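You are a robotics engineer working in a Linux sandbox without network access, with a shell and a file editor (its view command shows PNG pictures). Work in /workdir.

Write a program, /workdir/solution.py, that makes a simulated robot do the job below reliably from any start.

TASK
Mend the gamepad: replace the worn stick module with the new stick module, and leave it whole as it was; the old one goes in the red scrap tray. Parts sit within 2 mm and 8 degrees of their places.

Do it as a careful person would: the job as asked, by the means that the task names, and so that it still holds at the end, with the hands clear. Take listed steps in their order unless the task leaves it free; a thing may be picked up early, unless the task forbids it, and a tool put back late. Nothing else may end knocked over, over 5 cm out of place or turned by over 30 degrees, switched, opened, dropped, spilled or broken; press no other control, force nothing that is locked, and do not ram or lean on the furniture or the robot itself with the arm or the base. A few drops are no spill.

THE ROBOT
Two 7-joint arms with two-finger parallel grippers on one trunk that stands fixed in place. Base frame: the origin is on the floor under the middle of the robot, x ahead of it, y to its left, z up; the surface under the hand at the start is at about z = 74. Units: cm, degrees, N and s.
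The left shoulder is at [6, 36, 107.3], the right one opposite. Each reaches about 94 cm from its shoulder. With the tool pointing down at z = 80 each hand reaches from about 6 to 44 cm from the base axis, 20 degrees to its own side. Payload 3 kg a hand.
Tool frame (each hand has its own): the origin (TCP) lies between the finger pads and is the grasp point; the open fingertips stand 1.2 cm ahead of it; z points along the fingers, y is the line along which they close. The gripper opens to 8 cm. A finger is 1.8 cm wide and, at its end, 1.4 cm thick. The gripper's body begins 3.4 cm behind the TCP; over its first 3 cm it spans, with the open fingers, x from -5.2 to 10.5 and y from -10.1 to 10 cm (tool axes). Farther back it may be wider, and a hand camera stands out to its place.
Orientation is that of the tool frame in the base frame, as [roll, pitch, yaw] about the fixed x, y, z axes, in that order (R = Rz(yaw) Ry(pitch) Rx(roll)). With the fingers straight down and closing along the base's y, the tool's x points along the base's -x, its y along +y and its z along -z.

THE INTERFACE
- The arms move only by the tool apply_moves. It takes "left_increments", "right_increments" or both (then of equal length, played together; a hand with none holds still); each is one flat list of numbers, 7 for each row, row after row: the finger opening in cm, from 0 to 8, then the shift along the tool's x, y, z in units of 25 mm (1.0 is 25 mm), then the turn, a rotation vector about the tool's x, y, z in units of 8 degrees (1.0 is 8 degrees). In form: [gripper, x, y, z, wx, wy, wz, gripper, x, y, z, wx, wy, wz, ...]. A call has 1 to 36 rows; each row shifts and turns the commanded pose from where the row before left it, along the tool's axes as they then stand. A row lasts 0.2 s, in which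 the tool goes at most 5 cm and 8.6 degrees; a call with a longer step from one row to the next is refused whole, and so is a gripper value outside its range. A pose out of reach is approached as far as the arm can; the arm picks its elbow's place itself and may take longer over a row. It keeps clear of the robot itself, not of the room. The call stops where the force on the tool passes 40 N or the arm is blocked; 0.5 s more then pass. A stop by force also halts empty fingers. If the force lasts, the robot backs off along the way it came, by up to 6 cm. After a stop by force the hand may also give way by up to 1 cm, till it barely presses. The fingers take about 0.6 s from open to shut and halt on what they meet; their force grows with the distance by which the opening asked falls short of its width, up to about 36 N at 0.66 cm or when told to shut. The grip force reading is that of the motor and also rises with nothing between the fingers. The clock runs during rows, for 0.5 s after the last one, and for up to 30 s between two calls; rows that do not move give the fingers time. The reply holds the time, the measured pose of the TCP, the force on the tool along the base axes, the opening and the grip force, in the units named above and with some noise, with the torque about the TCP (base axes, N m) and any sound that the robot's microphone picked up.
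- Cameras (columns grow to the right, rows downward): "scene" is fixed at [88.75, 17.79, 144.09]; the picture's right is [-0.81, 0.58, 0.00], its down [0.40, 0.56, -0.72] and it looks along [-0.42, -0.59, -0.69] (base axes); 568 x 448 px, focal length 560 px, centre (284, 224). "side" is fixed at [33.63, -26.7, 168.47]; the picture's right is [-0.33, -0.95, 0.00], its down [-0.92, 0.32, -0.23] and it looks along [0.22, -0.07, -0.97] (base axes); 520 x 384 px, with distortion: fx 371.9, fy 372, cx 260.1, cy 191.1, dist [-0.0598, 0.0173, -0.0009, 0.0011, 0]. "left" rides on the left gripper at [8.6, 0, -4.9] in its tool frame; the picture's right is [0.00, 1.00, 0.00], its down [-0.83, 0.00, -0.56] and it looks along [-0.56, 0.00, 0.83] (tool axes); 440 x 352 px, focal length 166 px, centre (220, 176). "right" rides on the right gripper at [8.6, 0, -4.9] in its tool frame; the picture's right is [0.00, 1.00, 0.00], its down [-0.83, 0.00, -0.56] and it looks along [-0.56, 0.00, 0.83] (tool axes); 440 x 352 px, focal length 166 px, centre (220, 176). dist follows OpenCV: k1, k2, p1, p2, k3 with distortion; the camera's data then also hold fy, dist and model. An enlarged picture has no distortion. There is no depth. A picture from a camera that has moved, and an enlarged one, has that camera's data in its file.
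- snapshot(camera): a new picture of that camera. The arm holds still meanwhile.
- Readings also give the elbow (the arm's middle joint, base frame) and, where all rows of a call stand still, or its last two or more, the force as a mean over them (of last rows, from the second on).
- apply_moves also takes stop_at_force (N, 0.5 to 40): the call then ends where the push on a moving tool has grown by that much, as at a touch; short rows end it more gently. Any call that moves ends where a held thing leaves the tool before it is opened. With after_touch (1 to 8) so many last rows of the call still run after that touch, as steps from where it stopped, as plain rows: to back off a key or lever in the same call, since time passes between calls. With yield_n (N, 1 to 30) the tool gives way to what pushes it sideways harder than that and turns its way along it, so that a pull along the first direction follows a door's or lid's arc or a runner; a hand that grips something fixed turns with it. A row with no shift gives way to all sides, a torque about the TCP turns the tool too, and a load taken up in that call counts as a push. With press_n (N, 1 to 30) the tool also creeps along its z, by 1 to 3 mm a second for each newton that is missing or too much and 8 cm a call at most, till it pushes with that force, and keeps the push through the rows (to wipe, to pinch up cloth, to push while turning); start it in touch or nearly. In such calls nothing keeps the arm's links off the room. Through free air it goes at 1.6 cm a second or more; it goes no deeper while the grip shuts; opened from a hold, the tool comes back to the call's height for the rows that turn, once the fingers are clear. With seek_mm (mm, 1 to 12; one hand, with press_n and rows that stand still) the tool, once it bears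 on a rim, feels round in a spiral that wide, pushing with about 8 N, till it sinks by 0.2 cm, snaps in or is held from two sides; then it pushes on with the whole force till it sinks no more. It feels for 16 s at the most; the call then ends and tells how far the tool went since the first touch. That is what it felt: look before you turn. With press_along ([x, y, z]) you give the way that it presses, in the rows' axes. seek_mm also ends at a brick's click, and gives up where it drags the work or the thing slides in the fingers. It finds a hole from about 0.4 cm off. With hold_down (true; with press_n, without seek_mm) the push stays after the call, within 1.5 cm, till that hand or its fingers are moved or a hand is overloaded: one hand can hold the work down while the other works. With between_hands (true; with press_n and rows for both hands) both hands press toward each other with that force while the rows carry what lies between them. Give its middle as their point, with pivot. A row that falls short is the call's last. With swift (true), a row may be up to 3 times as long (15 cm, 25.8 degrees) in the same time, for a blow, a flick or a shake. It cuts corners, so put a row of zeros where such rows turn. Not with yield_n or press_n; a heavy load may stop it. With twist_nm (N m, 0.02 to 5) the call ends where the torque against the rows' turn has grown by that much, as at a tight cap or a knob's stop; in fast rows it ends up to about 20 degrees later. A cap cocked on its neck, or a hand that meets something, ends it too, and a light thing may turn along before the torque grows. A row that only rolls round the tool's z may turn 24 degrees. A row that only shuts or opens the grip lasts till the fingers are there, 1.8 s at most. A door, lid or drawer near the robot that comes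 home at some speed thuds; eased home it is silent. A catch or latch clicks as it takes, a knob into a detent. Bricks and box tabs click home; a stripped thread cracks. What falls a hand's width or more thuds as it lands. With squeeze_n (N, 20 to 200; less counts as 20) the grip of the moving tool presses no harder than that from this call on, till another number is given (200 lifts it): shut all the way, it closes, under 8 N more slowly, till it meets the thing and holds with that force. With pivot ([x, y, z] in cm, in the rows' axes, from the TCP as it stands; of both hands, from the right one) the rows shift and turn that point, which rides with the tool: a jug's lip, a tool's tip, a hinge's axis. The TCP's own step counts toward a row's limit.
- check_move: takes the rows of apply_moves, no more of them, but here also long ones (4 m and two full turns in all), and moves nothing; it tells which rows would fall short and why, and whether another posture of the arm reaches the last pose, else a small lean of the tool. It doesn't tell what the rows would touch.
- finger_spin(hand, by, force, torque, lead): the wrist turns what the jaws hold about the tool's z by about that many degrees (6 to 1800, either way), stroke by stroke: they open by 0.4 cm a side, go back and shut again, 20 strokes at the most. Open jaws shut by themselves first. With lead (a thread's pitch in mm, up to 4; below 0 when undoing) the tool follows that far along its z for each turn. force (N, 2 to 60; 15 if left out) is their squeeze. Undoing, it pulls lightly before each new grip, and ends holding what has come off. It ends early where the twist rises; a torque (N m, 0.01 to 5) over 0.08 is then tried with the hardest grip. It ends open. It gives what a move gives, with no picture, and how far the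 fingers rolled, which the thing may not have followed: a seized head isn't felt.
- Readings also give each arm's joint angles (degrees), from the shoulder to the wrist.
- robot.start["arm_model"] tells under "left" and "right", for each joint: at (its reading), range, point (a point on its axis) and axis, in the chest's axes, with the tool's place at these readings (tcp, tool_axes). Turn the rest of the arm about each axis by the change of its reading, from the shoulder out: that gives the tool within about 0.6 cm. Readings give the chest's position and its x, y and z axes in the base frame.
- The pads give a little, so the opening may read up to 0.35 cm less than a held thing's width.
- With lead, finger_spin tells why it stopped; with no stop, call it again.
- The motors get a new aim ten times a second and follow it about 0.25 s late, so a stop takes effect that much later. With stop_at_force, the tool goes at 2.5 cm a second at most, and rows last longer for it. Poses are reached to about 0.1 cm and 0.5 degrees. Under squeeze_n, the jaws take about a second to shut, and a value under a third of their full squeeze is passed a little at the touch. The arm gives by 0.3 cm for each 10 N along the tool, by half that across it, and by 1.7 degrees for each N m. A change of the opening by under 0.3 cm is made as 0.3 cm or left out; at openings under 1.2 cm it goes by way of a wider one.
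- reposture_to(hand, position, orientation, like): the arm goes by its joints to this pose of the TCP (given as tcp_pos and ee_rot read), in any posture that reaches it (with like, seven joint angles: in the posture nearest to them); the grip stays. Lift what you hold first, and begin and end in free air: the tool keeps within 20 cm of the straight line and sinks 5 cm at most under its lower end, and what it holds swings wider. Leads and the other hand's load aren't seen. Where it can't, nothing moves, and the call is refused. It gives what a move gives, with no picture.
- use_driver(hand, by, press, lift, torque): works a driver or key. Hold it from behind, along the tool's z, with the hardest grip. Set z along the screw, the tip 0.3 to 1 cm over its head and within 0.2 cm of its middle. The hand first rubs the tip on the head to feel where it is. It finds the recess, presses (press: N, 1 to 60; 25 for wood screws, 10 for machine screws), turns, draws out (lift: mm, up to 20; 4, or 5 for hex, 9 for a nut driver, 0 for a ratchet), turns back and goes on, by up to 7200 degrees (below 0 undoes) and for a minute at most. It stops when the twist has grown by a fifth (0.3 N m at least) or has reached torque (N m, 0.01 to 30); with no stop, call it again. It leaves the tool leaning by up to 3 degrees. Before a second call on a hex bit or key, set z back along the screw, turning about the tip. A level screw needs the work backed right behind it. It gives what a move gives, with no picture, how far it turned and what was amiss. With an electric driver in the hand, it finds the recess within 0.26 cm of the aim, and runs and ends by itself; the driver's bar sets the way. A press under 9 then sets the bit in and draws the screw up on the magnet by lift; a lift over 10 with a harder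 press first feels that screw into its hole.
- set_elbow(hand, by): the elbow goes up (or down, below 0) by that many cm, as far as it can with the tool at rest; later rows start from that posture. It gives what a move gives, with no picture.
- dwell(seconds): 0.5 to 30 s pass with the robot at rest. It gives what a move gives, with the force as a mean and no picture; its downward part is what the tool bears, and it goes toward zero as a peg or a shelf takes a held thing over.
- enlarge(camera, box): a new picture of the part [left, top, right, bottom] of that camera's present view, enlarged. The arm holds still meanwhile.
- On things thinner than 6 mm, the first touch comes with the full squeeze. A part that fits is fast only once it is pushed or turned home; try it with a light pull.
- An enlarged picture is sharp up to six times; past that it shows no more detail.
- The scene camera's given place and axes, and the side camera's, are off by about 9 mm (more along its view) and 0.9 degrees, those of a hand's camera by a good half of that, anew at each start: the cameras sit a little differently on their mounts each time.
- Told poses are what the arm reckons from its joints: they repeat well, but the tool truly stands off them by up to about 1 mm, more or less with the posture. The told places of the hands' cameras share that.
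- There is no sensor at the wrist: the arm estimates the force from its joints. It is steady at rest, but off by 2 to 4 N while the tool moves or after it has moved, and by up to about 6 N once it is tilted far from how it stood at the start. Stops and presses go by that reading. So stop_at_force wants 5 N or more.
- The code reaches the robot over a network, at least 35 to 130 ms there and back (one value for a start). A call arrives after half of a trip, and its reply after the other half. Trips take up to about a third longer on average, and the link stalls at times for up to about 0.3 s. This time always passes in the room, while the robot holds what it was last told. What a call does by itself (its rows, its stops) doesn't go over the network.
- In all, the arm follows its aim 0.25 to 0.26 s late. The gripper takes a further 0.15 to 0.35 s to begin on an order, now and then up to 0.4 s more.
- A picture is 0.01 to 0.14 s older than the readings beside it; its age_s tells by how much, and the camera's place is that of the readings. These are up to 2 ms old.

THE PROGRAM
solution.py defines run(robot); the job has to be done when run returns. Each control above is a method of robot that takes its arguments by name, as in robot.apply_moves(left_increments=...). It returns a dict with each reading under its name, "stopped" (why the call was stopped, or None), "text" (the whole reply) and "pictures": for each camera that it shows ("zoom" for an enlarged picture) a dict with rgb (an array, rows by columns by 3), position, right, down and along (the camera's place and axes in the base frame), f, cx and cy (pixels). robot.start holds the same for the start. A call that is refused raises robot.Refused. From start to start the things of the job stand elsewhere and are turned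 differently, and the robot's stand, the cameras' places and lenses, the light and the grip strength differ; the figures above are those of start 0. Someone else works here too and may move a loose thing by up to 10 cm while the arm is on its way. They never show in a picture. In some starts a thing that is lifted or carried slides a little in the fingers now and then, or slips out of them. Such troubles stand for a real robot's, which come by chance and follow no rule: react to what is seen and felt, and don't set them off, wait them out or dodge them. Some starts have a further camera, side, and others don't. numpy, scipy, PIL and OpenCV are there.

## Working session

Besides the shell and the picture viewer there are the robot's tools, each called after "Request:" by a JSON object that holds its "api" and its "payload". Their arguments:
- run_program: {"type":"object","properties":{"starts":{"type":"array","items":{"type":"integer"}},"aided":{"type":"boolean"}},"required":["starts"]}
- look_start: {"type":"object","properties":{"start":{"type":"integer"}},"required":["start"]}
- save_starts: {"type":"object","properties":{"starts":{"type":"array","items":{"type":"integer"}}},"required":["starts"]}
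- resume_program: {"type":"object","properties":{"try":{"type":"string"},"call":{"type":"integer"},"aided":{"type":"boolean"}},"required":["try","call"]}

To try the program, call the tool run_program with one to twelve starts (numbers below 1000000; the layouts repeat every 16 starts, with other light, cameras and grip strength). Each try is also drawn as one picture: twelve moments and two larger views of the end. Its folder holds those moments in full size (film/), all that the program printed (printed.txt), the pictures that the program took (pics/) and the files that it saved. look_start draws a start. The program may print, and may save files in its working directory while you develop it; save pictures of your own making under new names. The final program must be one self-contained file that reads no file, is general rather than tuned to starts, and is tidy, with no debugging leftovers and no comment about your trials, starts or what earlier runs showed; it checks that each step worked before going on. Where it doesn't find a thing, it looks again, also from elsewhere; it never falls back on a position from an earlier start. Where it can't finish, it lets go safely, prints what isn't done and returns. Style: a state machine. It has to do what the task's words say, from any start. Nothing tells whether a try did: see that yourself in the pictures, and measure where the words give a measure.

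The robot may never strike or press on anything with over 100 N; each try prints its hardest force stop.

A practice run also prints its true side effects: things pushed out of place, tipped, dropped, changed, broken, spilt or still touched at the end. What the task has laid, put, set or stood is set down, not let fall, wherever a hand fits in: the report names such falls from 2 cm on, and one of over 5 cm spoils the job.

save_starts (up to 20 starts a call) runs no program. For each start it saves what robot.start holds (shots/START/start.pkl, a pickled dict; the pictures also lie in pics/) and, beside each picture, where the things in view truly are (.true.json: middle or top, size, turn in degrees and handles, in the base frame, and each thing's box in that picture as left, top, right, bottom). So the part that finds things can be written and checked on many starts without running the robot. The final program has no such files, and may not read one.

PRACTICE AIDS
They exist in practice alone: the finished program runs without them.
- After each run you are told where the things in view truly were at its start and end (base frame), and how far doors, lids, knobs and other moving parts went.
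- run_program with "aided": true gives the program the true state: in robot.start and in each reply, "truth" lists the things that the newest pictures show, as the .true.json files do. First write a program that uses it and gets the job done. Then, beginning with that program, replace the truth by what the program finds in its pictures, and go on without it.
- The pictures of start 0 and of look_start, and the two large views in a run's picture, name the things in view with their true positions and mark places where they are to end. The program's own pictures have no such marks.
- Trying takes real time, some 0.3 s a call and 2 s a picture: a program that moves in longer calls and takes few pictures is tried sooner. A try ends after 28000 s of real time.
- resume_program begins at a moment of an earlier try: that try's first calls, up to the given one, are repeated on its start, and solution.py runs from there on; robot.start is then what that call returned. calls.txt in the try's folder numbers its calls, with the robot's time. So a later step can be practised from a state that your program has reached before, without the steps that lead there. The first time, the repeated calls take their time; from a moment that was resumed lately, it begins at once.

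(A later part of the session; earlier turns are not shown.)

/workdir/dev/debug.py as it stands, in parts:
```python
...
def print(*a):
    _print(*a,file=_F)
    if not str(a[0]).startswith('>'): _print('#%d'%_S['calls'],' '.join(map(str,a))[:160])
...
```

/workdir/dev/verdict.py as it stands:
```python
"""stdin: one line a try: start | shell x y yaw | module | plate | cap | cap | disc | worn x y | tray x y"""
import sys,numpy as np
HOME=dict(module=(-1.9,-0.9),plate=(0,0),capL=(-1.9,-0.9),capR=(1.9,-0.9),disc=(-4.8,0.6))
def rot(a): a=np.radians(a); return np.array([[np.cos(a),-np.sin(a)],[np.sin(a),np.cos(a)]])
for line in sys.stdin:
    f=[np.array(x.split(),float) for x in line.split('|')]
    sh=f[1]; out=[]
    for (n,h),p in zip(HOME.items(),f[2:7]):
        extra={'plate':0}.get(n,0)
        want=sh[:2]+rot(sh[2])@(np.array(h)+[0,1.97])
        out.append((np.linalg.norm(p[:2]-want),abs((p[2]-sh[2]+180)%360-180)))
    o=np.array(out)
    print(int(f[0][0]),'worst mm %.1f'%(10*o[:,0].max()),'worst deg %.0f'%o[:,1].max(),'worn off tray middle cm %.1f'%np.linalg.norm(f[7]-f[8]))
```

View /workdir/runs/149_start427/film.png

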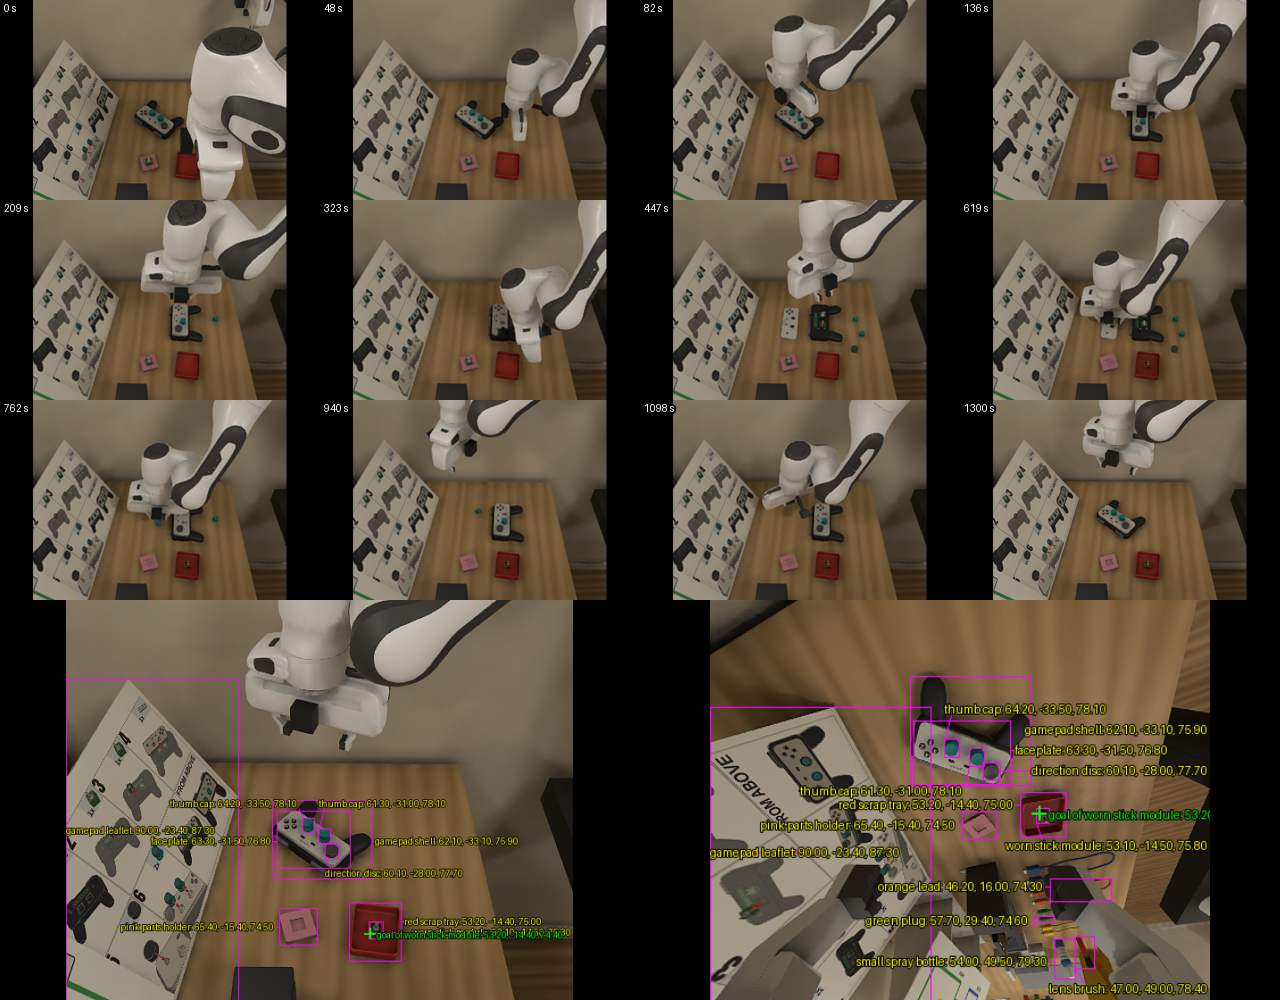

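Request:
{"api": "run_program", "payload": {"starts": [720036,720037,720038,720039,720040,720041,720042,720043,720044,720045,720046,720047]}}

```text
start 720036: the program ran to its end; ended at 947 s after 734 calls; force stops 0; side effects: none; picture: runs/150_start720036/film.png
truly, at the start (base frame, cm): gamepad shell middle [49.1, -36.5, 75.9], turned -90.0 degrees; stick module middle [55.1, -14.4, 76.0], turned -103.0 degrees; faceplate middle [51.1, -36.5, 76.8], turned -90.0 degrees; thumb cap middle [50.2, -34.6, 78.1], turned -90.0 degrees; thumb cap middle [50.2, -38.4, 78.1], turned -90.0 degrees; direction disc middle [51.7, -31.7, 77.7], turned -90.0 degrees; red scrap tray top [45.0, -9.5, 74.4], turned 90.0 degrees; pink parts holder middle [55.1, -14.4, 74.5], turned -103.0 degrees; wiring chart middle [79.4, 21.5, 92.8], turned -90.0 degrees; blue plug middle [47.4, 2.6, 74.6], turned -90.0 degrees; blue plug middle [47.4, 7.4, 74.6], turned -90.0 degrees; red scrap tray middle [45.0, -9.5, 75.0], turned -90.0 degrees; orange plug middle [47.4, 13.6, 74.5], turned -90.0 degrees; gamepad leaflet middle [82.1, -28.2, 87.3], turned -97.0 degrees; orange plug middle [47.4, 18.4, 74.5], turned -90.0 degrees; blue lead middle [36.2, 5.0, 74.3]
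truly, at the end (base frame, cm): gamepad shell middle [49.9, -35.2, 75.9], turned -92.0 degrees; stick module middle [51.0, -33.4, 76.8], turned -92.0 degrees; faceplate middle [51.9, -35.3, 76.8], turned -92.0 degrees; thumb cap middle [51.0, -33.4, 78.1], turned -92.0 degrees; thumb cap middle [50.9, -37.2, 78.1], turned -91.0 degrees; direction disc middle [52.6, -30.5, 77.7], turned -96.0 degrees; worn stick module middle [45.2, -9.3, 75.8], turned -122.0 degrees; red scrap tray top [45.0, -9.5, 74.4], turned 90.0 degrees; pink parts holder middle [55.1, -14.4, 74.5], turned -103.0 degrees; gamepad leaflet middle [82.1, -28.2, 87.3], turned -97.0 degrees; lens brush middle [37.0, 49.0, 78.4], turned -90.0 degrees; orange lead middle [36.2, 16.0, 74.3]; red scrap tray middle [45.0, -9.5, 75.0], turned -90.0 degrees; green plug middle [47.7, 29.4, 74.6], turned -90.0 degrees; small spray bottle middle [44.0, 49.5, 79.3], turned -90.0 degrees; green plug middle [47.7, 24.6, 74.6], turned -90.0 degrees
take_off: the right cap did not come off
take_up: the direction disc has been moved

start 720037: the program ran to its end; ended at 924 s after 682 calls; force stops 0; side effects: none; picture: runs/150_start720037/film.png
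truly, at the start (base frame, cm): gamepad shell middle [68.8, -41.3, 75.9], turned -117.0 degrees; stick module middle [77.6, -25.7, 76.0], turned -71.0 degrees; faceplate middle [70.6, -42.3, 76.8], turned -117.0 degrees; thumb cap middle [70.6, -40.1, 78.1], turned -117.0 degrees; thumb cap middle [68.9, -43.5, 78.1], turned -117.0 degrees; direction disc middle [73.3, -38.2, 77.7], turned -117.0 degrees; red scrap tray top [56.0, -24.2, 74.4], turned 54.0 degrees; blue plug middle [62.4, -2.4, 74.6], turned -90.0 degrees; blue plug middle [62.4, 2.4, 74.6], turned -90.0 degrees; orange plug middle [62.4, 8.6, 74.5], turned -90.0 degrees; blue lead middle [51.2, 0.0, 74.3]; orange plug middle [62.4, 13.4, 74.5], turned -90.0 degrees; orange lead middle [51.2, 11.0, 74.3]; red scrap tray middle [56.0, -24.2, 75.0], turned -126.0 degrees; green plug middle [62.7, 19.6, 74.6], turned -90.0 degrees; pink parts holder middle [77.6, -25.7, 74.5], turned -71.0 degrees
truly, at the end (base frame, cm): gamepad shell middle [68.1, -41.1, 75.9], turned -117.0 degrees; stick module middle [69.9, -39.9, 76.8], turned -117.0 degrees; faceplate middle [69.9, -42.0, 76.8], turned -117.0 degrees; thumb cap middle [69.9, -39.9, 78.1], turned -93.0 degrees; thumb cap middle [68.2, -43.3, 78.1], turned -116.0 degrees; direction disc middle [72.6, -38.0, 77.7], turned -117.0 degrees; worn stick module middle [55.9, -24.2, 75.8], turned -92.0 degrees; red scrap tray top [56.0, -24.2, 74.4], turned 54.0 degrees; pink parts holder middle [77.6, -25.7, 74.5], turned -71.0 degrees; gamepad leaflet middle [95.2, -33.9, 87.3], turned -98.0 degrees; red scrap tray middle [56.0, -24.2, 75.0], turned -126.0 degrees; lens brush middle [52.0, 44.0, 78.4], turned -90.0 degrees; green lead middle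 [51.2, 22.0, 74.3]; small spray bottle middle [59.0, 44.5, 79.3], turned -90.0 degrees; orange lead middle [51.2, 11.0, 74.3]

start 720038: the program ran to its end; ended at 941 s after 659 calls; force stops 0; side effects: none; picture: runs/150_start720038/film.png
truly, at the start (base frame, cm): gamepad shell middle [50.8, -35.6, 75.9], turned -84.0 degrees; stick module middle [47.8, -9.2, 76.0], turned -75.0 degrees; faceplate middle [52.8, -35.4, 76.8], turned -84.0 degrees; thumb cap middle [51.7, -33.6, 78.1], turned -84.0 degrees; thumb cap middle [52.1, -37.3, 78.1], turned -84.0 degrees; direction disc middle [52.9, -30.5, 77.7], turned -84.0 degrees; red scrap tray top [53.4, -19.7, 74.4], turned -55.0 degrees; pink parts holder middle [47.8, -9.2, 74.5], turned -75.0 degrees; blue plug middle [47.4, 2.6, 74.6], turned -90.0 degrees; red scrap tray middle [53.4, -19.7, 75.0], turned 125.0 degrees; blue plug middle [47.4, 7.4, 74.6], turned -90.0 degrees; blue lead middle [36.2, 5.0, 74.3]; orange plug middle [47.4, 13.6, 74.5], turned -90.0 degrees; orange plug middle [47.4, 18.4, 74.5], turned -90.0 degrees; orange lead middle [36.2, 16.0, 74.3]; gamepad leaflet middle [80.4, -24.6, 87.3], turned -83.0 degrees
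truly, at the end (base frame, cm): gamepad shell middle [50.9, -35.7, 75.9], turned -84.0 degrees; stick module middle [51.8, -33.7, 76.8], turned -83.0 degrees; faceplate middle [52.9, -35.5, 76.8], turned -84.0 degrees; thumb cap middle [51.8, -33.7, 78.1], turned -84.0 degrees; thumb cap middle [52.2, -37.5, 78.1], turned -83.0 degrees; direction disc middle [53.0, -30.6, 77.7], turned -84.0 degrees; worn stick module middle [53.5, -19.3, 75.8], turned -83.0 degrees; red scrap tray top [53.4, -19.7, 74.4], turned -55.0 degrees; red scrap tray middle [53.4, -19.7, 75.0], turned 125.0 degrees; gamepad leaflet middle [80.4, -24.6, 87.3], turned -83.0 degrees; green lead middle [36.2, 27.0, 74.3]; lens brush middle [37.0, 49.0, 78.4], turned -90.0 degrees; orange lead middle [36.2, 16.0, 74.3]; pink parts holder middle [47.8, -9.2, 74.5], turned -75.0 degrees; green plug middle [47.7, 29.4, 74.6], turned -90.0 degrees; green plug middle [47.7, 24.6, 74.6], turned -90.0 degrees
take_off: the right cap did not come off

start 720039: the program ran to its end; ended at 973 s after 740 calls; force stops 0; side effects: none; picture: runs/150_start720039/film.png
truly, at the start (base frame, cm): gamepad shell middle [60.2, -38.6, 75.9], turned -46.0 degrees; stick module middle [66.5, -18.1, 76.0], turned -96.0 degrees; faceplate middle [61.7, -37.2, 76.8], turned -46.0 degrees; thumb cap middle [59.7, -36.4, 78.1], turned -46.0 degrees; thumb cap middle [62.3, -39.2, 78.1], turned -46.0 degrees; direction disc middle [58.8, -33.3, 77.7], turned -46.0 degrees; red scrap tray top [57.4, -15.4, 74.4], turned 92.0 degrees; blue lead middle [46.2, -5.0, 74.3]; orange lead middle [46.2, 6.0, 74.3]; blue plug middle [57.4, -2.6, 74.6], turned -90.0 degrees; blue plug middle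 [57.5, -7.4, 74.6], turned -90.0 degrees; orange plug middle [57.4, 3.6, 74.5], turned -90.0 degrees; red scrap tray middle [57.4, -15.4, 75.0], turned -88.0 degrees; orange plug middle [57.4, 8.4, 74.5], turned -90.0 degrees; green lead middle [46.2, 17.0, 74.3]; green plug middle [57.7, 14.6, 74.6], turned -90.0 degrees
truly, at the end (base frame, cm): gamepad shell middle [60.4, -38.9, 75.9], turned -47.0 degrees; stick module middle [60.0, -36.8, 76.8], turned -47.0 degrees; faceplate middle [61.9, -37.5, 76.8], turned -48.0 degrees; thumb cap middle [60.0, -36.8, 78.1], turned -48.0 degrees; thumb cap middle [62.5, -39.6, 78.1], turned -35.0 degrees; direction disc middle [59.1, -33.6, 77.7], turned -48.0 degrees; worn stick module middle [57.3, -15.3, 75.8], turned -155.0 degrees; red scrap tray top [57.4, -15.4, 74.4], turned 92.0 degrees; gamepad leaflet middle [87.6, -38.3, 87.3], turned -97.0 degrees; pink parts holder middle [66.5, -18.1, 74.5], turned -96.0 degrees; red scrap tray middle [57.4, -15.4, 75.0], turned -88.0 degrees; lens brush middle [47.0, 39.0, 78.4], turned -90.0 degrees; small spray bottle middle [54.0, 39.5, 79.3], turned -90.0 degrees; green lead middle [46.2, 17.0, 74.3]; blue plug middle [57.5, -7.4, 74.6], turned -90.0 degrees; blue plug middle [57.4, -2.6, 74.6], turned -90.0 degrees
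take_up: the direction disc has been moved

start 720040: the program ran to its end; ended at 769 s after 568 calls; force stops 0; side effects: none; picture: runs/150_start720040/film.png
truly, at the start (base frame, cm): gamepad shell middle [60.9, -33.0, 75.9], turned -85.0 degrees; stick module middle [66.6, -17.9, 76.0], turned -88.0 degrees; faceplate middle [62.9, -32.8, 76.8], turned -85.0 degrees; thumb cap middle [61.8, -31.0, 78.1], turned -85.0 degrees; thumb cap middle [62.1, -34.8, 78.1], turned -85.0 degrees; direction disc middle [63.1, -28.0, 77.7], turned -85.0 degrees; red scrap tray top [60.0, -9.5, 74.4], turned 90.0 degrees; blue plug middle [62.4, 2.6, 74.6], turned -90.0 degrees; red scrap tray middle [60.0, -9.5, 75.0], turned -90.0 degrees; blue plug middle [62.4, 7.4, 74.6], turned -90.0 degrees; blue lead middle [51.2, 5.0, 74.3]; orange plug middle [62.4, 13.6, 74.5], turned -90.0 degrees; pink parts holder middle [66.6, -17.9, 74.5], turned -88.0 degrees; orange lead middle [51.2, 16.0, 74.3]; orange plug middle [62.4, 18.4, 74.5], turned -90.0 degrees; green plug middle [62.7, 24.6, 74.6], turned -90.0 degrees
truly, at the end (base frame, cm): gamepad shell middle [61.3, -33.4, 75.9], turned -88.0 degrees; stick module middle [62.3, -31.5, 76.8], turned -88.0 degrees; faceplate middle [63.3, -33.4, 76.8], turned -87.0 degrees; thumb cap middle [62.3, -31.5, 78.1], turned -87.0 degrees; thumb cap middle [62.4, -35.3, 78.1], turned -87.0 degrees; direction disc middle [63.6, -28.5, 77.7], turned -88.0 degrees; worn stick module middle [60.1, -9.2, 75.8], turned -117.0 degrees; red scrap tray top [60.0, -9.5, 74.4], turned 90.0 degrees; gamepad leaflet middle [87.2, -30.0, 87.3], turned -87.0 degrees; pink parts holder middle [66.7, -17.9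, 74.5], turned -88.0 degrees; red scrap tray middle [60.0, -9.5, 75.0], turned -90.0 degrees; green lead middle [51.2, 27.0, 74.3]; lens brush middle [52.0, 49.0, 78.4], turned -90.0 degrees; orange lead middle [51.2, 16.0, 74.3]

start 720041: the program ran to its end; ended at 932 s after 736 calls; force stops 0; side effects: none; picture: runs/150_start720041/film.png
truly, at the start (base frame, cm): gamepad shell middle [53.7, -44.4, 75.9], turned -80.0 degrees; stick module middle [63.0, -28.7, 76.0], turned -98.0 degrees; faceplate middle [55.6, -44.0, 76.8], turned -80.0 degrees; thumb cap middle [54.4, -42.3, 78.1], turned -80.0 degrees; thumb cap middle [55.1, -46.0, 78.1], turned -80.0 degrees; direction disc middle [55.4, -39.2, 77.7], turned -80.0 degrees; red scrap tray top [48.2, -21.3, 74.4], turned -87.0 degrees; blue plug middle [47.5, -7.4, 74.6], turned -90.0 degrees; blue plug middle [47.4, -2.6, 74.6], turned -90.0 degrees; orange plug middle [47.4, 3.6, 74.5], turned -90.0 degrees; blue lead middle [36.2, -5.0, 74.3]; red scrap tray middle [48.2, -21.3, 75.0], turned 93.0 degrees; orange plug middle [47.4, 8.4, 74.5], turned -90.0 degrees; orange lead middle [36.2, 6.0, 74.3]; green plug middle [47.7, 14.6, 74.6], turned -90.0 degrees; pink parts holder middle [63.0, -28.7, 74.5], turned -98.0 degrees
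truly, at the end (base frame, cm): gamepad shell middle [53.8, -44.2, 75.9], turned -82.0 degrees; stick module middle [54.6, -42.2, 76.8], turned -82.0 degrees; faceplate middle [55.7, -43.9, 76.8], turned -82.0 degrees; thumb cap middle [54.6, -42.2, 78.1], turned -82.0 degrees; thumb cap middle [55.1, -46.0, 78.1], turned -82.0 degrees; direction disc middle [55.7, -39.1, 77.7], turned -83.0 degrees; worn stick module middle [48.3, -21.2, 75.8], turned -123.0 degrees; red scrap tray top [48.2, -21.3, 74.4], turned -87.0 degrees; gamepad leaflet middle [79.5, -37.0, 87.3], turned -91.0 degrees; pink parts holder middle [63.0, -28.7, 74.5], turned -98.0 degrees; lens brush middle [37.0, 39.0, 78.4], turned -90.0 degrees; small spray bottle middle [44.0, 39.5, 79.3], turned -90.0 degrees; red scrap tray middle [48.2, -21.3, 75.0], turned 93.0 degrees; green lead middle [36.2, 17.0, 74.3]; green plug middle [47.7, 19.4, 74.6], turned -90.0 degrees; green plug middle [47.7, 14.6, 74.6], turned -90.0 degrees

start 720042: the program ran to its end; ended at 864 s after 634 calls; force stops 0; side effects: none; picture: runs/150_start720042/film.png
truly, at the start (base frame, cm): gamepad shell middle [69.0, -42.3, 75.9], turned -21.0 degrees; stick module middle [78.5, -17.3, 76.0], turned -90.0 degrees; faceplate middle [69.7, -40.5, 76.8], turned -21.0 degrees; thumb cap middle [67.6, -40.6, 78.1], turned -21.0 degrees; thumb cap middle [71.2, -42.0, 78.1], turned -21.0 degrees; direction disc middle [65.4, -38.2, 77.7], turned -21.0 degrees; red scrap tray top [65.0, -14.5, 74.4], turned 90.0 degrees; blue lead middle [56.2, 0.0, 74.3]; red scrap tray middle [65.0, -14.5, 75.0], turned -90.0 degrees; blue plug middle [67.4, -2.4, 74.6], turned -90.0 degrees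; blue plug middle [67.4, 2.4, 74.6], turned -90.0 degrees; orange lead middle [56.2, 11.0, 74.3]; orange plug middle [67.4, 8.6, 74.5], turned -90.0 degrees; orange plug middle [67.4, 13.4, 74.5], turned -90.0 degrees; pink parts holder middle [78.5, -17.3, 74.5], turned -90.0 degrees; green lead middle [56.2, 22.0, 74.3]
truly, at the end (base frame, cm): gamepad shell middle [68.7, -40.8, 75.9], turned -22.0 degrees; stick module middle [67.4, -39.1, 76.8], turned -21.0 degrees; faceplate middle [69.5, -38.9, 76.8], turned -22.0 degrees; thumb cap middle [67.4, -39.1, 78.1], turned -23.0 degrees; thumb cap middle [70.9, -40.5, 78.1], turned -22.0 degrees; direction disc middle [65.3, -36.6, 77.7], turned -22.0 degrees; worn stick module middle [65.2, -14.3, 75.8], turned -123.0 degrees; red scrap tray top [65.0, -14.5, 74.4], turned 90.0 degrees; pink parts holder middle [78.5, -17.3, 74.5], turned -90.0 degrees; red scrap tray middle [65.0, -14.5, 75.0], turned -90.0 degrees; gamepad leaflet middle [101.8, -33.1, 87.3], turned -85.0 degrees; lens brush middle [57.0, 44.0, 78.4], turned -90.0 degrees; green lead middle [56.2, 22.0, 74.3]

start 720043: the program ran to its end; ended at 907 s after 655 calls; force stops 0; side effects: none; picture: runs/150_start720043/film.png
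truly, at the start (base frame, cm): gamepad shell middle [62.6, -32.9, 75.9], turned -39.0 degrees; stick module middle [65.4, -15.4, 76.0], turned -74.0 degrees; faceplate middle [63.9, -31.4, 76.8], turned -39.0 degrees; thumb cap middle [61.9, -30.8, 78.1], turned -39.0 degrees; thumb cap middle [64.8, -33.3, 78.1], turned -39.0 degrees; direction disc middle [60.6, -27.8, 77.7], turned -39.0 degrees; red scrap tray top [53.2, -14.4, 74.4], turned 83.0 degrees; blue lead middle [46.2, 5.0, 74.3]; red scrap tray middle [53.2, -14.4, 75.0], turned -97.0 degrees; blue plug middle [57.4, 2.6, 74.6], turned -90.0 degrees; blue plug middle [57.4, 7.4, 74.6], turned -90.0 degrees; orange lead middle [46.2, 16.0, 74.3]; orange plug middle [57.4, 13.6, 74.5], turned -90.0 degrees; pink parts holder middle [65.4, -15.4, 74.5], turned -74.0 degrees; orange plug middle [57.4, 18.4, 74.5], turned -90.0 degrees
truly, at the end (base frame, cm): gamepad shell middle [62.2, -32.9, 75.9], turned -39.0 degrees; stick module middle [61.4, -30.9, 76.8], turned -39.0 degrees; faceplate middle [63.4, -31.4, 76.8], turned -40.0 degrees; thumb cap middle [61.4, -30.9, 78.1], turned -40.0 degrees; thumb cap middle [64.3, -33.3, 78.1], turned -40.0 degrees; direction disc middle [60.1, -27.9, 77.7], turned -40.0 degrees; worn stick module middle [53.2, -14.4, 75.8], turned -92.0 degrees; red scrap tray top [53.2, -14.4, 74.4], turned 83.0 degrees; pink parts holder middle [65.4, -15.4, 74.5], turned -74.0 degrees; red scrap tray middle [53.2, -14.4, 75.0], turned -97.0 degrees; gamepad leaflet middle [90.0, -23.4, 87.3], turned -96.0 degrees; green lead middle [46.2, 27.0, 74.3]; lens brush middle [47.0, 49.0, 78.4], turned -90.0 degrees; orange lead middle [46.2, 16.0, 74.3]; small spray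 bottle middle [54.0, 49.5, 79.3], turned -90.0 degrees; green plug middle [57.7, 29.4, 74.6], turned -90.0 degrees

start 720044: the program ran to its end; ended at 871 s after 652 calls; force stops 0; side effects: none; picture: runs/150_start720044/film.png
truly, at the start (base frame, cm): gamepad shell middle [59.3, -24.1, 75.9], turned -97.0 degrees; stick module middle [48.1, -5.4, 76.0], turned -119.0 degrees; faceplate middle [61.3, -24.3, 76.8], turned -97.0 degrees; thumb cap middle [60.6, -22.3, 78.1], turned -97.0 degrees; thumb cap middle [60.2, -26.1, 78.1], turned -97.0 degrees; direction disc middle [62.4, -19.6, 77.7], turned -97.0 degrees; red scrap tray top [42.9, -28.2, 74.4], turned -121.0 degrees; red scrap tray middle [42.9, -28.2, 75.0], turned 59.0 degrees; blue plug middle [47.4, 2.6, 74.6], turned -90.0 degrees; wiring chart middle [79.4, 21.5, 92.8], turned -90.0 degrees; pink parts holder middle [48.1, -5.4, 74.5], turned -119.0 degrees; blue plug middle [47.4, 7.4, 74.6], turned -90.0 degrees; orange plug middle [47.4, 13.6, 74.5], turned -90.0 degrees; orange plug middle [47.4, 18.4, 74.5], turned -90.0 degrees; blue lead middle [36.2, 5.0, 74.3]; green plug middle [47.7, 24.6, 74.6], turned -90.0 degrees
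truly, at the end (base frame, cm): gamepad shell middle [59.2, -24.2, 75.9], turned -97.0 degrees; stick module middle [60.5, -22.5, 76.8], turned -96.0 degrees; faceplate middle [61.1, -24.5, 76.8], turned -97.0 degrees; thumb cap middle [60.5, -22.5, 78.1], turned -96.0 degrees; thumb cap middle [60.0, -26.2, 78.1], turned -97.0 degrees; direction disc middle [62.3, -19.8, 77.7], turned -99.0 degrees; worn stick module middle [42.8, -28.3, 75.8], turned -92.0 degrees; red scrap tray top [42.9, -28.2, 74.4], turned -121.0 degrees; gamepad leaflet middle [80.2, -29.0, 87.3], turned -91.0 degrees; red scrap tray middle [42.9, -28.2, 75.0], turned 59.0 degrees; pink parts holder middle [48.1, -5.4, 74.5], turned -119.0 degrees; green lead middle [36.2, 27.0, 74.3]; orange lead middle [36.2, 16.0, 74.3]; green plug middle [47.7, 29.4, 74.6], turned -90.0 degrees; green plug middle [47.7, 24.6, 74.6], turned -90.0 degrees; small spray bottle middle [44.0, 49.5, 79.3], turned -90.0 degrees

start 720045: the program ran to its end; ended at 814 s after 625 calls; force stops 1, the hardest at 40 N; side effects: none; picture: runs/150_start720045/film.png
truly, at the start (base frame, cm): gamepad shell middle [42.2, -33.7, 75.9], turned -98.0 degrees; stick module middle [44.3, -15.0, 76.0], turned -115.0 degrees; faceplate middle [44.2, -34.0, 76.8], turned -98.0 degrees; thumb cap middle [43.6, -32.0, 78.1], turned -98.0 degrees; thumb cap middle [43.1, -35.8, 78.1], turned -98.0 degrees; direction disc middle [45.4, -29.3, 77.7], turned -98.0 degrees; red scrap tray top [57.4, -23.0, 74.4], turned 83.0 degrees; blue plug middle [47.4, 2.6, 74.6], turned -90.0 degrees; pink parts holder middle [44.3, -15.0, 74.5], turned -115.0 degrees; blue plug middle [47.4, 7.4, 74.6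], turned -90.0 degrees; blue lead middle [36.2, 5.0, 74.3]; red scrap tray middle [57.4, -23.0, 75.0], turned -97.0 degrees; orange plug middle [47.4, 13.6, 74.5], turned -90.0 degrees; orange plug middle [47.4, 18.4, 74.5], turned -90.0 degrees; orange lead middle [36.2, 16.0, 74.3]; gamepad leaflet middle [77.9, -26.6, 87.3], turned -94.0 degrees
truly, at the end (base frame, cm): gamepad shell middle [42.4, -33.6, 75.9], turned -98.0 degrees; stick module middle [43.7, -31.9, 76.8], turned -98.0 degrees; faceplate middle [44.3, -33.9, 76.8], turned -99.0 degrees; thumb cap middle [43.7, -31.9, 78.1], turned -98.0 degrees; thumb cap middle [43.2, -35.7, 78.1], turned -98.0 degrees; direction disc middle [45.6, -29.3, 77.7], turned -99.0 degrees; worn stick module middle [57.5, -22.9, 75.8], turned -98.0 degrees; red scrap tray top [57.4, -23.0, 74.4], turned 83.0 degrees; red scrap tray middle [57.4, -23.0, 75.0], turned -97.0 degrees; pink parts holder middle [44.3, -15.0, 74.5], turned -115.0 degrees; green lead middle [36.2, 27.0, 74.3]; lens brush middle [37.0, 49.0, 78.4], turned -90.0 degrees; orange lead middle [36.2, 16.0, 74.3]; green plug middle [47.7, 29.4, 74.6], turned -90.0 degrees; green plug middle [47.7, 24.6, 74.6], turned -90.0 degrees; small spray bottle middle [44.0, 49.5, 79.3], turned -90.0 degrees

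start 720046: the program ran to its end; ended at 983 s after 732 calls; force stops 0; side effects: none; picture: runs/150_start720046/film.png
truly, at the start (base frame, cm): gamepad shell middle [72.4, -28.4, 75.9], turned -89.0 degrees; stick module middle [63.0, -12.0, 76.0], turned -93.0 degrees; faceplate middle [74.4, -28.4, 76.8], turned -89.0 degrees; thumb cap middle [73.4, -26.5, 78.1], turned -89.0 degrees; thumb cap middle [73.5, -30.3, 78.1], turned -89.0 degrees; direction disc middle [74.9, -23.6, 77.7], turned -89.0 degrees; red scrap tray top [56.4, -23.2, 74.4], turned 159.0 degrees; blue plug middle [57.4, 2.4, 74.6], turned -90.0 degrees; orange plug middle [57.4, 8.6, 74.5], turned -90.0 degrees; blue plug middle [57.4, -2.4, 74.6], turned -90.0 degrees; orange plug middle [57.4, 13.4, 74.5], turned -90.0 degrees; blue lead middle [46.2, 0.0, 74.3]; orange lead middle [46.2, 11.0, 74.3]; green plug middle [57.7, 19.6, 74.6], turned -90.0 degrees; red scrap tray middle [56.4, -23.2, 75.0], turned -21.0 degrees; pink parts holder middle [63.0, -12.0, 74.5], turned -93.0 degrees
truly, at the end (base frame, cm): gamepad shell middle [72.9, -28.8, 75.9], turned -90.0 degrees; stick module middle [74.0, -26.9, 76.8], turned -89.0 degrees; faceplate middle [74.9, -28.8, 76.8], turned -90.0 degrees; thumb cap middle [74.0, -26.9, 78.1], turned -90.0 degrees; thumb cap middle [74.0, -30.7, 78.1], turned -89.0 degrees; direction disc middle [75.5, -24.0, 77.7], turned -90.0 degrees; worn stick module middle [56.5, -23.0, 75.8], turned -92.0 degrees; red scrap tray top [56.4, -23.2, 74.4], turned 159.0 degrees; gamepad leaflet middle [92.3, -31.8, 87.3], turned -88.0 degrees; red scrap tray middle [56.4, -23.2, 75.0], turned -21.0 degrees; pink parts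 holder middle [63.0, -12.0, 74.5], turned -93.0 degrees; lens brush middle [47.0, 44.0, 78.4], turned -90.0 degrees; green lead middle [46.2, 22.0, 74.3]; small spray bottle middle [54.0, 44.5, 79.3], turned -90.0 degrees; blue plug middle [57.4, -2.4, 74.6], turned -90.0 degrees; orange lead middle [46.2, 11.0, 74.3]

start 720047: the program ran to its end; ended at 1341 s after 987 calls; force stops 0; side effects: none; picture: runs/150_start720047/film.png
truly, at the start (base frame, cm): gamepad shell middle [51.7, -30.5, 75.9], turned -117.0 degrees; stick module middle [57.0, -14.7, 76.0], turned -91.0 degrees; faceplate middle [53.4, -31.4, 76.8], turned -117.0 degrees; thumb cap middle [53.5, -29.3, 78.1], turned -117.0 degrees; thumb cap middle [51.8, -32.7, 78.1], turned -117.0 degrees; direction disc middle [56.2, -27.5, 77.7], turned -117.0 degrees; red scrap tray top [45.0, -9.5, 74.4], turned 90.0 degrees; wiring chart middle [79.4, 21.5, 92.8], turned -90.0 degrees; pink parts holder middle [57.0, -14.7, 74.5], turned -91.0 degrees; blue plug middle [47.4, 2.6, 74.6], turned -90.0 degrees; blue plug middle [47.4, 7.4, 74.6], turned -90.0 degrees; red scrap tray middle [45.0, -9.5, 75.0], turned -90.0 degrees; orange plug middle [47.4, 13.6, 74.5], turned -90.0 degrees; orange plug middle [47.4, 18.4, 74.5], turned -90.0 degrees; gamepad leaflet middle [81.3, -29.8, 87.3], turned -93.0 degrees; blue lead middle [36.2, 5.0, 74.3]
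truly, at the end (base frame, cm): gamepad shell middle [51.5, -30.5, 75.9], turned -119.0 degrees; stick module middle [53.4, -29.4, 76.8], turned -118.0 degrees; faceplate middle [53.2, -31.5, 76.8], turned -119.0 degrees; thumb cap middle [53.4, -29.4, 78.1], turned -114.0 degrees; thumb cap middle [51.5, -32.7, 78.1], turned -119.0 degrees; direction disc middle [56.1, -27.6, 77.7], turned -119.0 degrees; worn stick module middle [45.1, -9.4, 75.8], turned -123.0 degrees; red scrap tray top [45.0, -9.5, 74.4], turned 90.0 degrees; pink parts holder middle [57.0, -14.7, 74.5], turned -91.0 degrees; gamepad leaflet middle [81.3, -29.8, 87.3], turned -93.0 degrees; green lead middle [36.2, 27.0, 74.3]; red scrap tray middle [45.0, -9.5, 75.0], turned -90.0 degrees; lens brush middle [37.0, 49.0, 78.4], turned -90.0 degrees; orange lead middle [36.2, 16.0, 74.3]; green plug middle [47.7, 29.4, 74.6], turned -90.0 degrees; small spray bottle middle [44.0, 49.5, 79.3], turned -90.0 degrees
fit: the new module has shifted in the fingers
fit: the left cap has slipped
```

```bash
cd /workdir; python dev/verdict.py <<'EOF'
720036|49.9 -35.2 -92|51.0 -33.4 -92|51.9 -35.3 -92|51.0 -33.4 -92|50.9 -37.2 -91|52.6 -30.5 -96|45.2 -9.3|45.0 -9.5
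720037|68.1 -41.1 -117|69.9 -39.9 -117|69.9 -42.0 -117|69.9 -39.9 -93|68.2 -43.3 -116|72.6 -38.0 -117|55.9 -24.2|56.0 -24.2
720038|50.9 -35.7 -84|51.8 -33.7 -83|52.9 -35.5 -84|51.8 -33.7 -84|52.2 -37.5 -83|53.0 -30.6 -84|53.5 -19.3|53.4 -19.7
720039|60.4 -38.9 -47|60.0 -36.8 -47|61.9 -37.5 -48|60.0 -36.8 -48|62.5 -39.6 -35|59.1 -33.6 -48|57.3 -15.3|57.4 -15.4
720040|61.3 -33.4 -88|62.3 -31.5 -88|63.3 -33.4 -87|62.3 -31.5 -87|62.4 -35.3 -87|63.6 -28.5 -88|60.1 -9.2|60.0 -9.5
720041|53.8 -44.2 -82|54.6 -42.2 -82|55.7 -43.9 -82|54.6 -42.2 -82|55.1 -46.0 -82|55.7 -39.1 -83|48.3 -21.2|48.2 -21.3
720042|68.7 -40.8 -22|67.4 -39.1 -21|69.5 -38.9 -22|67.4 -39.1 -23|70.9 -40.5 -22|65.3 -36.6 -22|65.2 -14.3|65.0 -14.5
720043|62.2 -32.9 -39|61.4 -30.9 -39|63.4 -31.4 -40|61.4 -30.9 -40|64.3 -33.3 -40|60.1 -27.9 -40|53.2 -14.4|53.2 -14.4
720044|59.2 -24.2 -97|60.5 -22.5 -96|61.1 -24.5 -97|60.5 -22.5 -96|60.0 -26.2 -97|62.3 -19.8 -99|42.8 -28.3|42.9 -28.2
720045|42.4 -33.6 -98|43.7 -31.9 -98|44.3 -33.9 -99|43.7 -31.9 -98|43.2 -35.7 -98|45.6 -29.3 -99|57.5 -22.9|57.4 -23.0
720046|72.9 -28.8 -90|74.0 -26.9 -89|74.9 -28.8 -90|74.0 -26.9 -90|74.0 -30.7 -89|75.5 -24.0 -90|56.5 -23.0|56.4 -23.2
720047|51.5 -30.5 -119|53.4 -29.4 -118|53.2 -31.5 -119|53.4 -29.4 -114|51.5 -32.7 -119|56.1 -27.6 -119|45.1 -9.4|45.0 -9.5
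EOF
cmp solution.py dev/final_v6.py && cmp solution.py runs/150_start720047/solution.py && echo same; grep -n "truth\|open(\|imwrite\|VERBOSE\|FAULT\|pickle" solution.py; grep -n "#" solution.py | grep -iv "^[0-9]*:# ---" | cut -c1-130; cat runs/14[89]_*/printed.txt runs/150_*/printed.txt | sort | uniq -c; sed -n 24,42p runs/150_start720045/calls.txt | awk '{printf "%s:%s:%s ", $1,$2,substr($4,1,3)}'
```

```text
720036 worst mm 0.7 worst deg 4 worn off tray middle cm 0.3
720037 worst mm 0.5 worst deg 24 worn off tray middle cm 0.1
720038 worst mm 0.7 worst deg 1 worn off tray middle cm 0.4
720039 worst mm 1.1 worst deg 12 worn off tray middle cm 0.1
720040 worst mm 1.0 worst deg 1 worn off tray middle cm 0.3
720041 worst mm 0.7 worst deg 1 worn off tray middle cm 0.1
720042 worst mm 1.0 worst deg 1 worn off tray middle cm 0.3
720043 worst mm 0.6 worst deg 1 worn off tray middle cm 0.0
720044 worst mm 0.8 worst deg 2 worn off tray middle cm 0.1
720045 worst mm 1.0 worst deg 1 worn off tray middle cm 0.1
720046 worst mm 0.3 worst deg 1 worn off tray middle cm 0.2
720047 worst mm 0.6 worst deg 5 worn off tray middle cm 0.1
same
320:# The right hand's camera in that hand's frame; its columns are right, down and along.
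326:# Weights on log R, G, B whose sum falls at the outline of a solid of that colour.
331:# Colours that a picture does not tell apart from the given one.
334:# Prior spreads of a fit: shift along x, y, z and turn about them.
506:            # Bare ground alone must not make a match.
900:# Places of the camera, from the table's corner, with the hand's yaw and lean.
902:# Prior spreads of a fit to a load that is held as it was taken, and to one that has slid.
943:    # Looking
1105:                # Glare can pass for an edge, so a fit that turns the load needs more support.
1112:    # Moving
1190:    # Handling
1234:# Places of the camera for a first look, with the hand's yaw and lean.
1236:# Height and yaw of the hand, and how far it stands ahead and aside of the pad.
1244:# What a parking spot should have, best first: bare wood around it, a gap to the other things, a
1245:# limit to its distance, reach to spare, and whether it stays out of the way of the work on the pad.
1309:    # Getting to know the place
1317:            # From a folded posture, a straight move would swing the forearm into the wall.
1377:    # Deciding
1423:    # Moving the pad
1461:    # Taking apart
1570:    # Putting together
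1599:        # The faceplate would hide the pad from right above it.
1628:    # Putting things right
1808:    # Ending
      1 fit: the left cap has shifted in the fingers
      1 fit: the left cap has slipped
      1 fit: the new module has shifted in the fingers
      1 fit: the right cap has shifted in the fingers
      1 fit: the right cap has slipped
      1 park: the faceplate has slipped
      1 return_pad: something lies under the gamepad
      1 take_off: the faceplate has slipped
      2 take_off: the right cap did not come off
      4 take_up: the direction disc has been moved
      1 take_up: the right cap has been moved
24:29.6:app 25:30.8:app 26:31.9:rep 27:33.1:app 28:34.2:app 29:35.4:app 30:36.5:rep 31:40.1:app 32:42.9:app 33:43.9:app 34:48.9:app 35:50.0:app 36:51.2:rep 37:52.4:app 38:53.4:rep 39:54.5:app 40:55.6:dwe 41:55.6:enl 42:57.4:app 
```

View /workdir/runs/150_start720047/film.png

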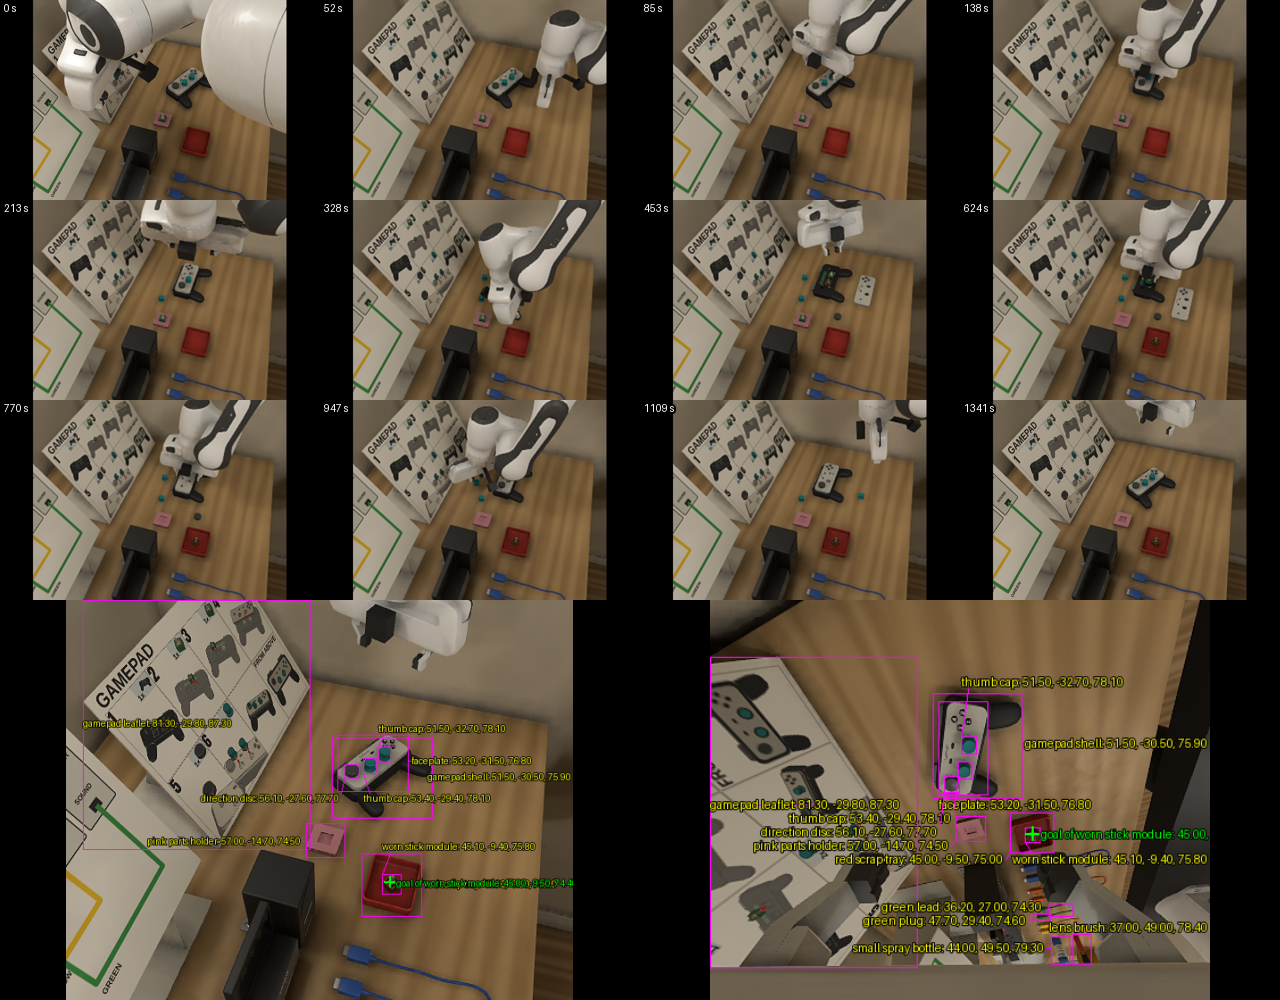

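```bash
cd /workdir; cat > solution.py <<'EOF'
def run(robot):
    s=robot.start
    print(s["right_tcp_pos"], s["right_width"], [l[:120] for l in s["text"].split("\n") if l.startswith("stop")])
EOF
```

```text
(no output)
```

Request:
{"api": "resume_program", "payload": {"try": "150_start720045", "call": 32}}

```text
start 720045: the program ran to its end; ended at 43 s after 0 calls; force stops 1, the hardest at 40 N; side effects: none; picture: runs/151_start720045/film.png
truly, at the start (base frame, cm): gamepad shell middle [42.2, -33.7, 75.9], turned -98.0 degrees; stick module middle [44.3, -15.0, 76.0], turned -115.0 degrees; faceplate middle [44.2, -34.0, 76.8], turned -98.0 degrees; thumb cap middle [43.6, -32.0, 78.1], turned -98.0 degrees; thumb cap middle [43.1, -35.8, 78.1], turned -98.0 degrees; direction disc middle [45.4, -29.3, 77.7], turned -98.0 degrees; red scrap tray top [57.4, -23.0, 74.4], turned 83.0 degrees; blue plug middle [47.4, 2.6, 74.6], turned -90.0 degrees; pink parts holder middle [44.3, -15.0, 74.5], turned -115.0 degrees; blue plug middle [47.4, 7.4, 74.6], turned -90.0 degrees; blue lead middle [36.2, 5.0, 74.3]; red scrap tray middle [57.4, -23.0, 75.0], turned -97.0 degrees; orange plug middle [47.4, 13.6, 74.5], turned -90.0 degrees; orange plug middle [47.4, 18.4, 74.5], turned -90.0 degrees; orange lead middle [36.2, 16.0, 74.3]; gamepad leaflet middle [77.9, -26.6, 87.3], turned -94.0 degrees
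truly, at the end (base frame, cm): gamepad shell middle [42.2, -33.7, 75.9], turned -98.0 degrees; stick module middle [44.3, -15.0, 76.0], turned -115.0 degrees; faceplate middle [44.2, -34.0, 76.8], turned -98.0 degrees; thumb cap middle [43.6, -32.0, 78.1], turned -98.0 degrees; thumb cap middle [43.1, -35.8, 78.1], turned -98.0 degrees; direction disc middle [45.4, -29.3, 77.7], turned -98.0 degrees; red scrap tray top [57.4, -23.0, 74.4], turned 83.0 degrees; pink parts holder middle [44.3, -15.0, 74.5], turned -115.0 degrees; red scrap tray middle [57.4, -23.0, 75.0], turned -97.0 degrees; blue lead middle [36.2, 5.0, 74.3]; blue plug middle [47.4, 2.6, 74.6], turned -90.0 degrees; blue plug middle [47.4, 7.4, 74.6], turned -90.0 degrees; green lead middle [36.2, 27.0, 74.3]; orange plug middle [47.4, 13.6, 74.5], turned -90.0 degrees; orange lead middle [36.2, 16.0, 74.3]; green plug middle [47.7, 29.4, 74.6], turned -90.0 degrees
[36.07, -21.02, 75.26] 1.94 ['stops so far: 1, the hardest at 40 N', 'stopped in row 12 (right hand): the force on the tool passed its limit at 40 N (the readings are from after the stop); t']
```

```bash
cd /workdir; cp dev/final_v6.py solution.py; cmp solution.py runs/150_start720047/solution.py && cmp solution.py runs/148_start412/solution.py && echo "final file restored"; wc -l solution.py; tail -3 solution.py
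```

```text
final file restored
1835 solution.py

def run(robot):
    Job(robot).run()
```

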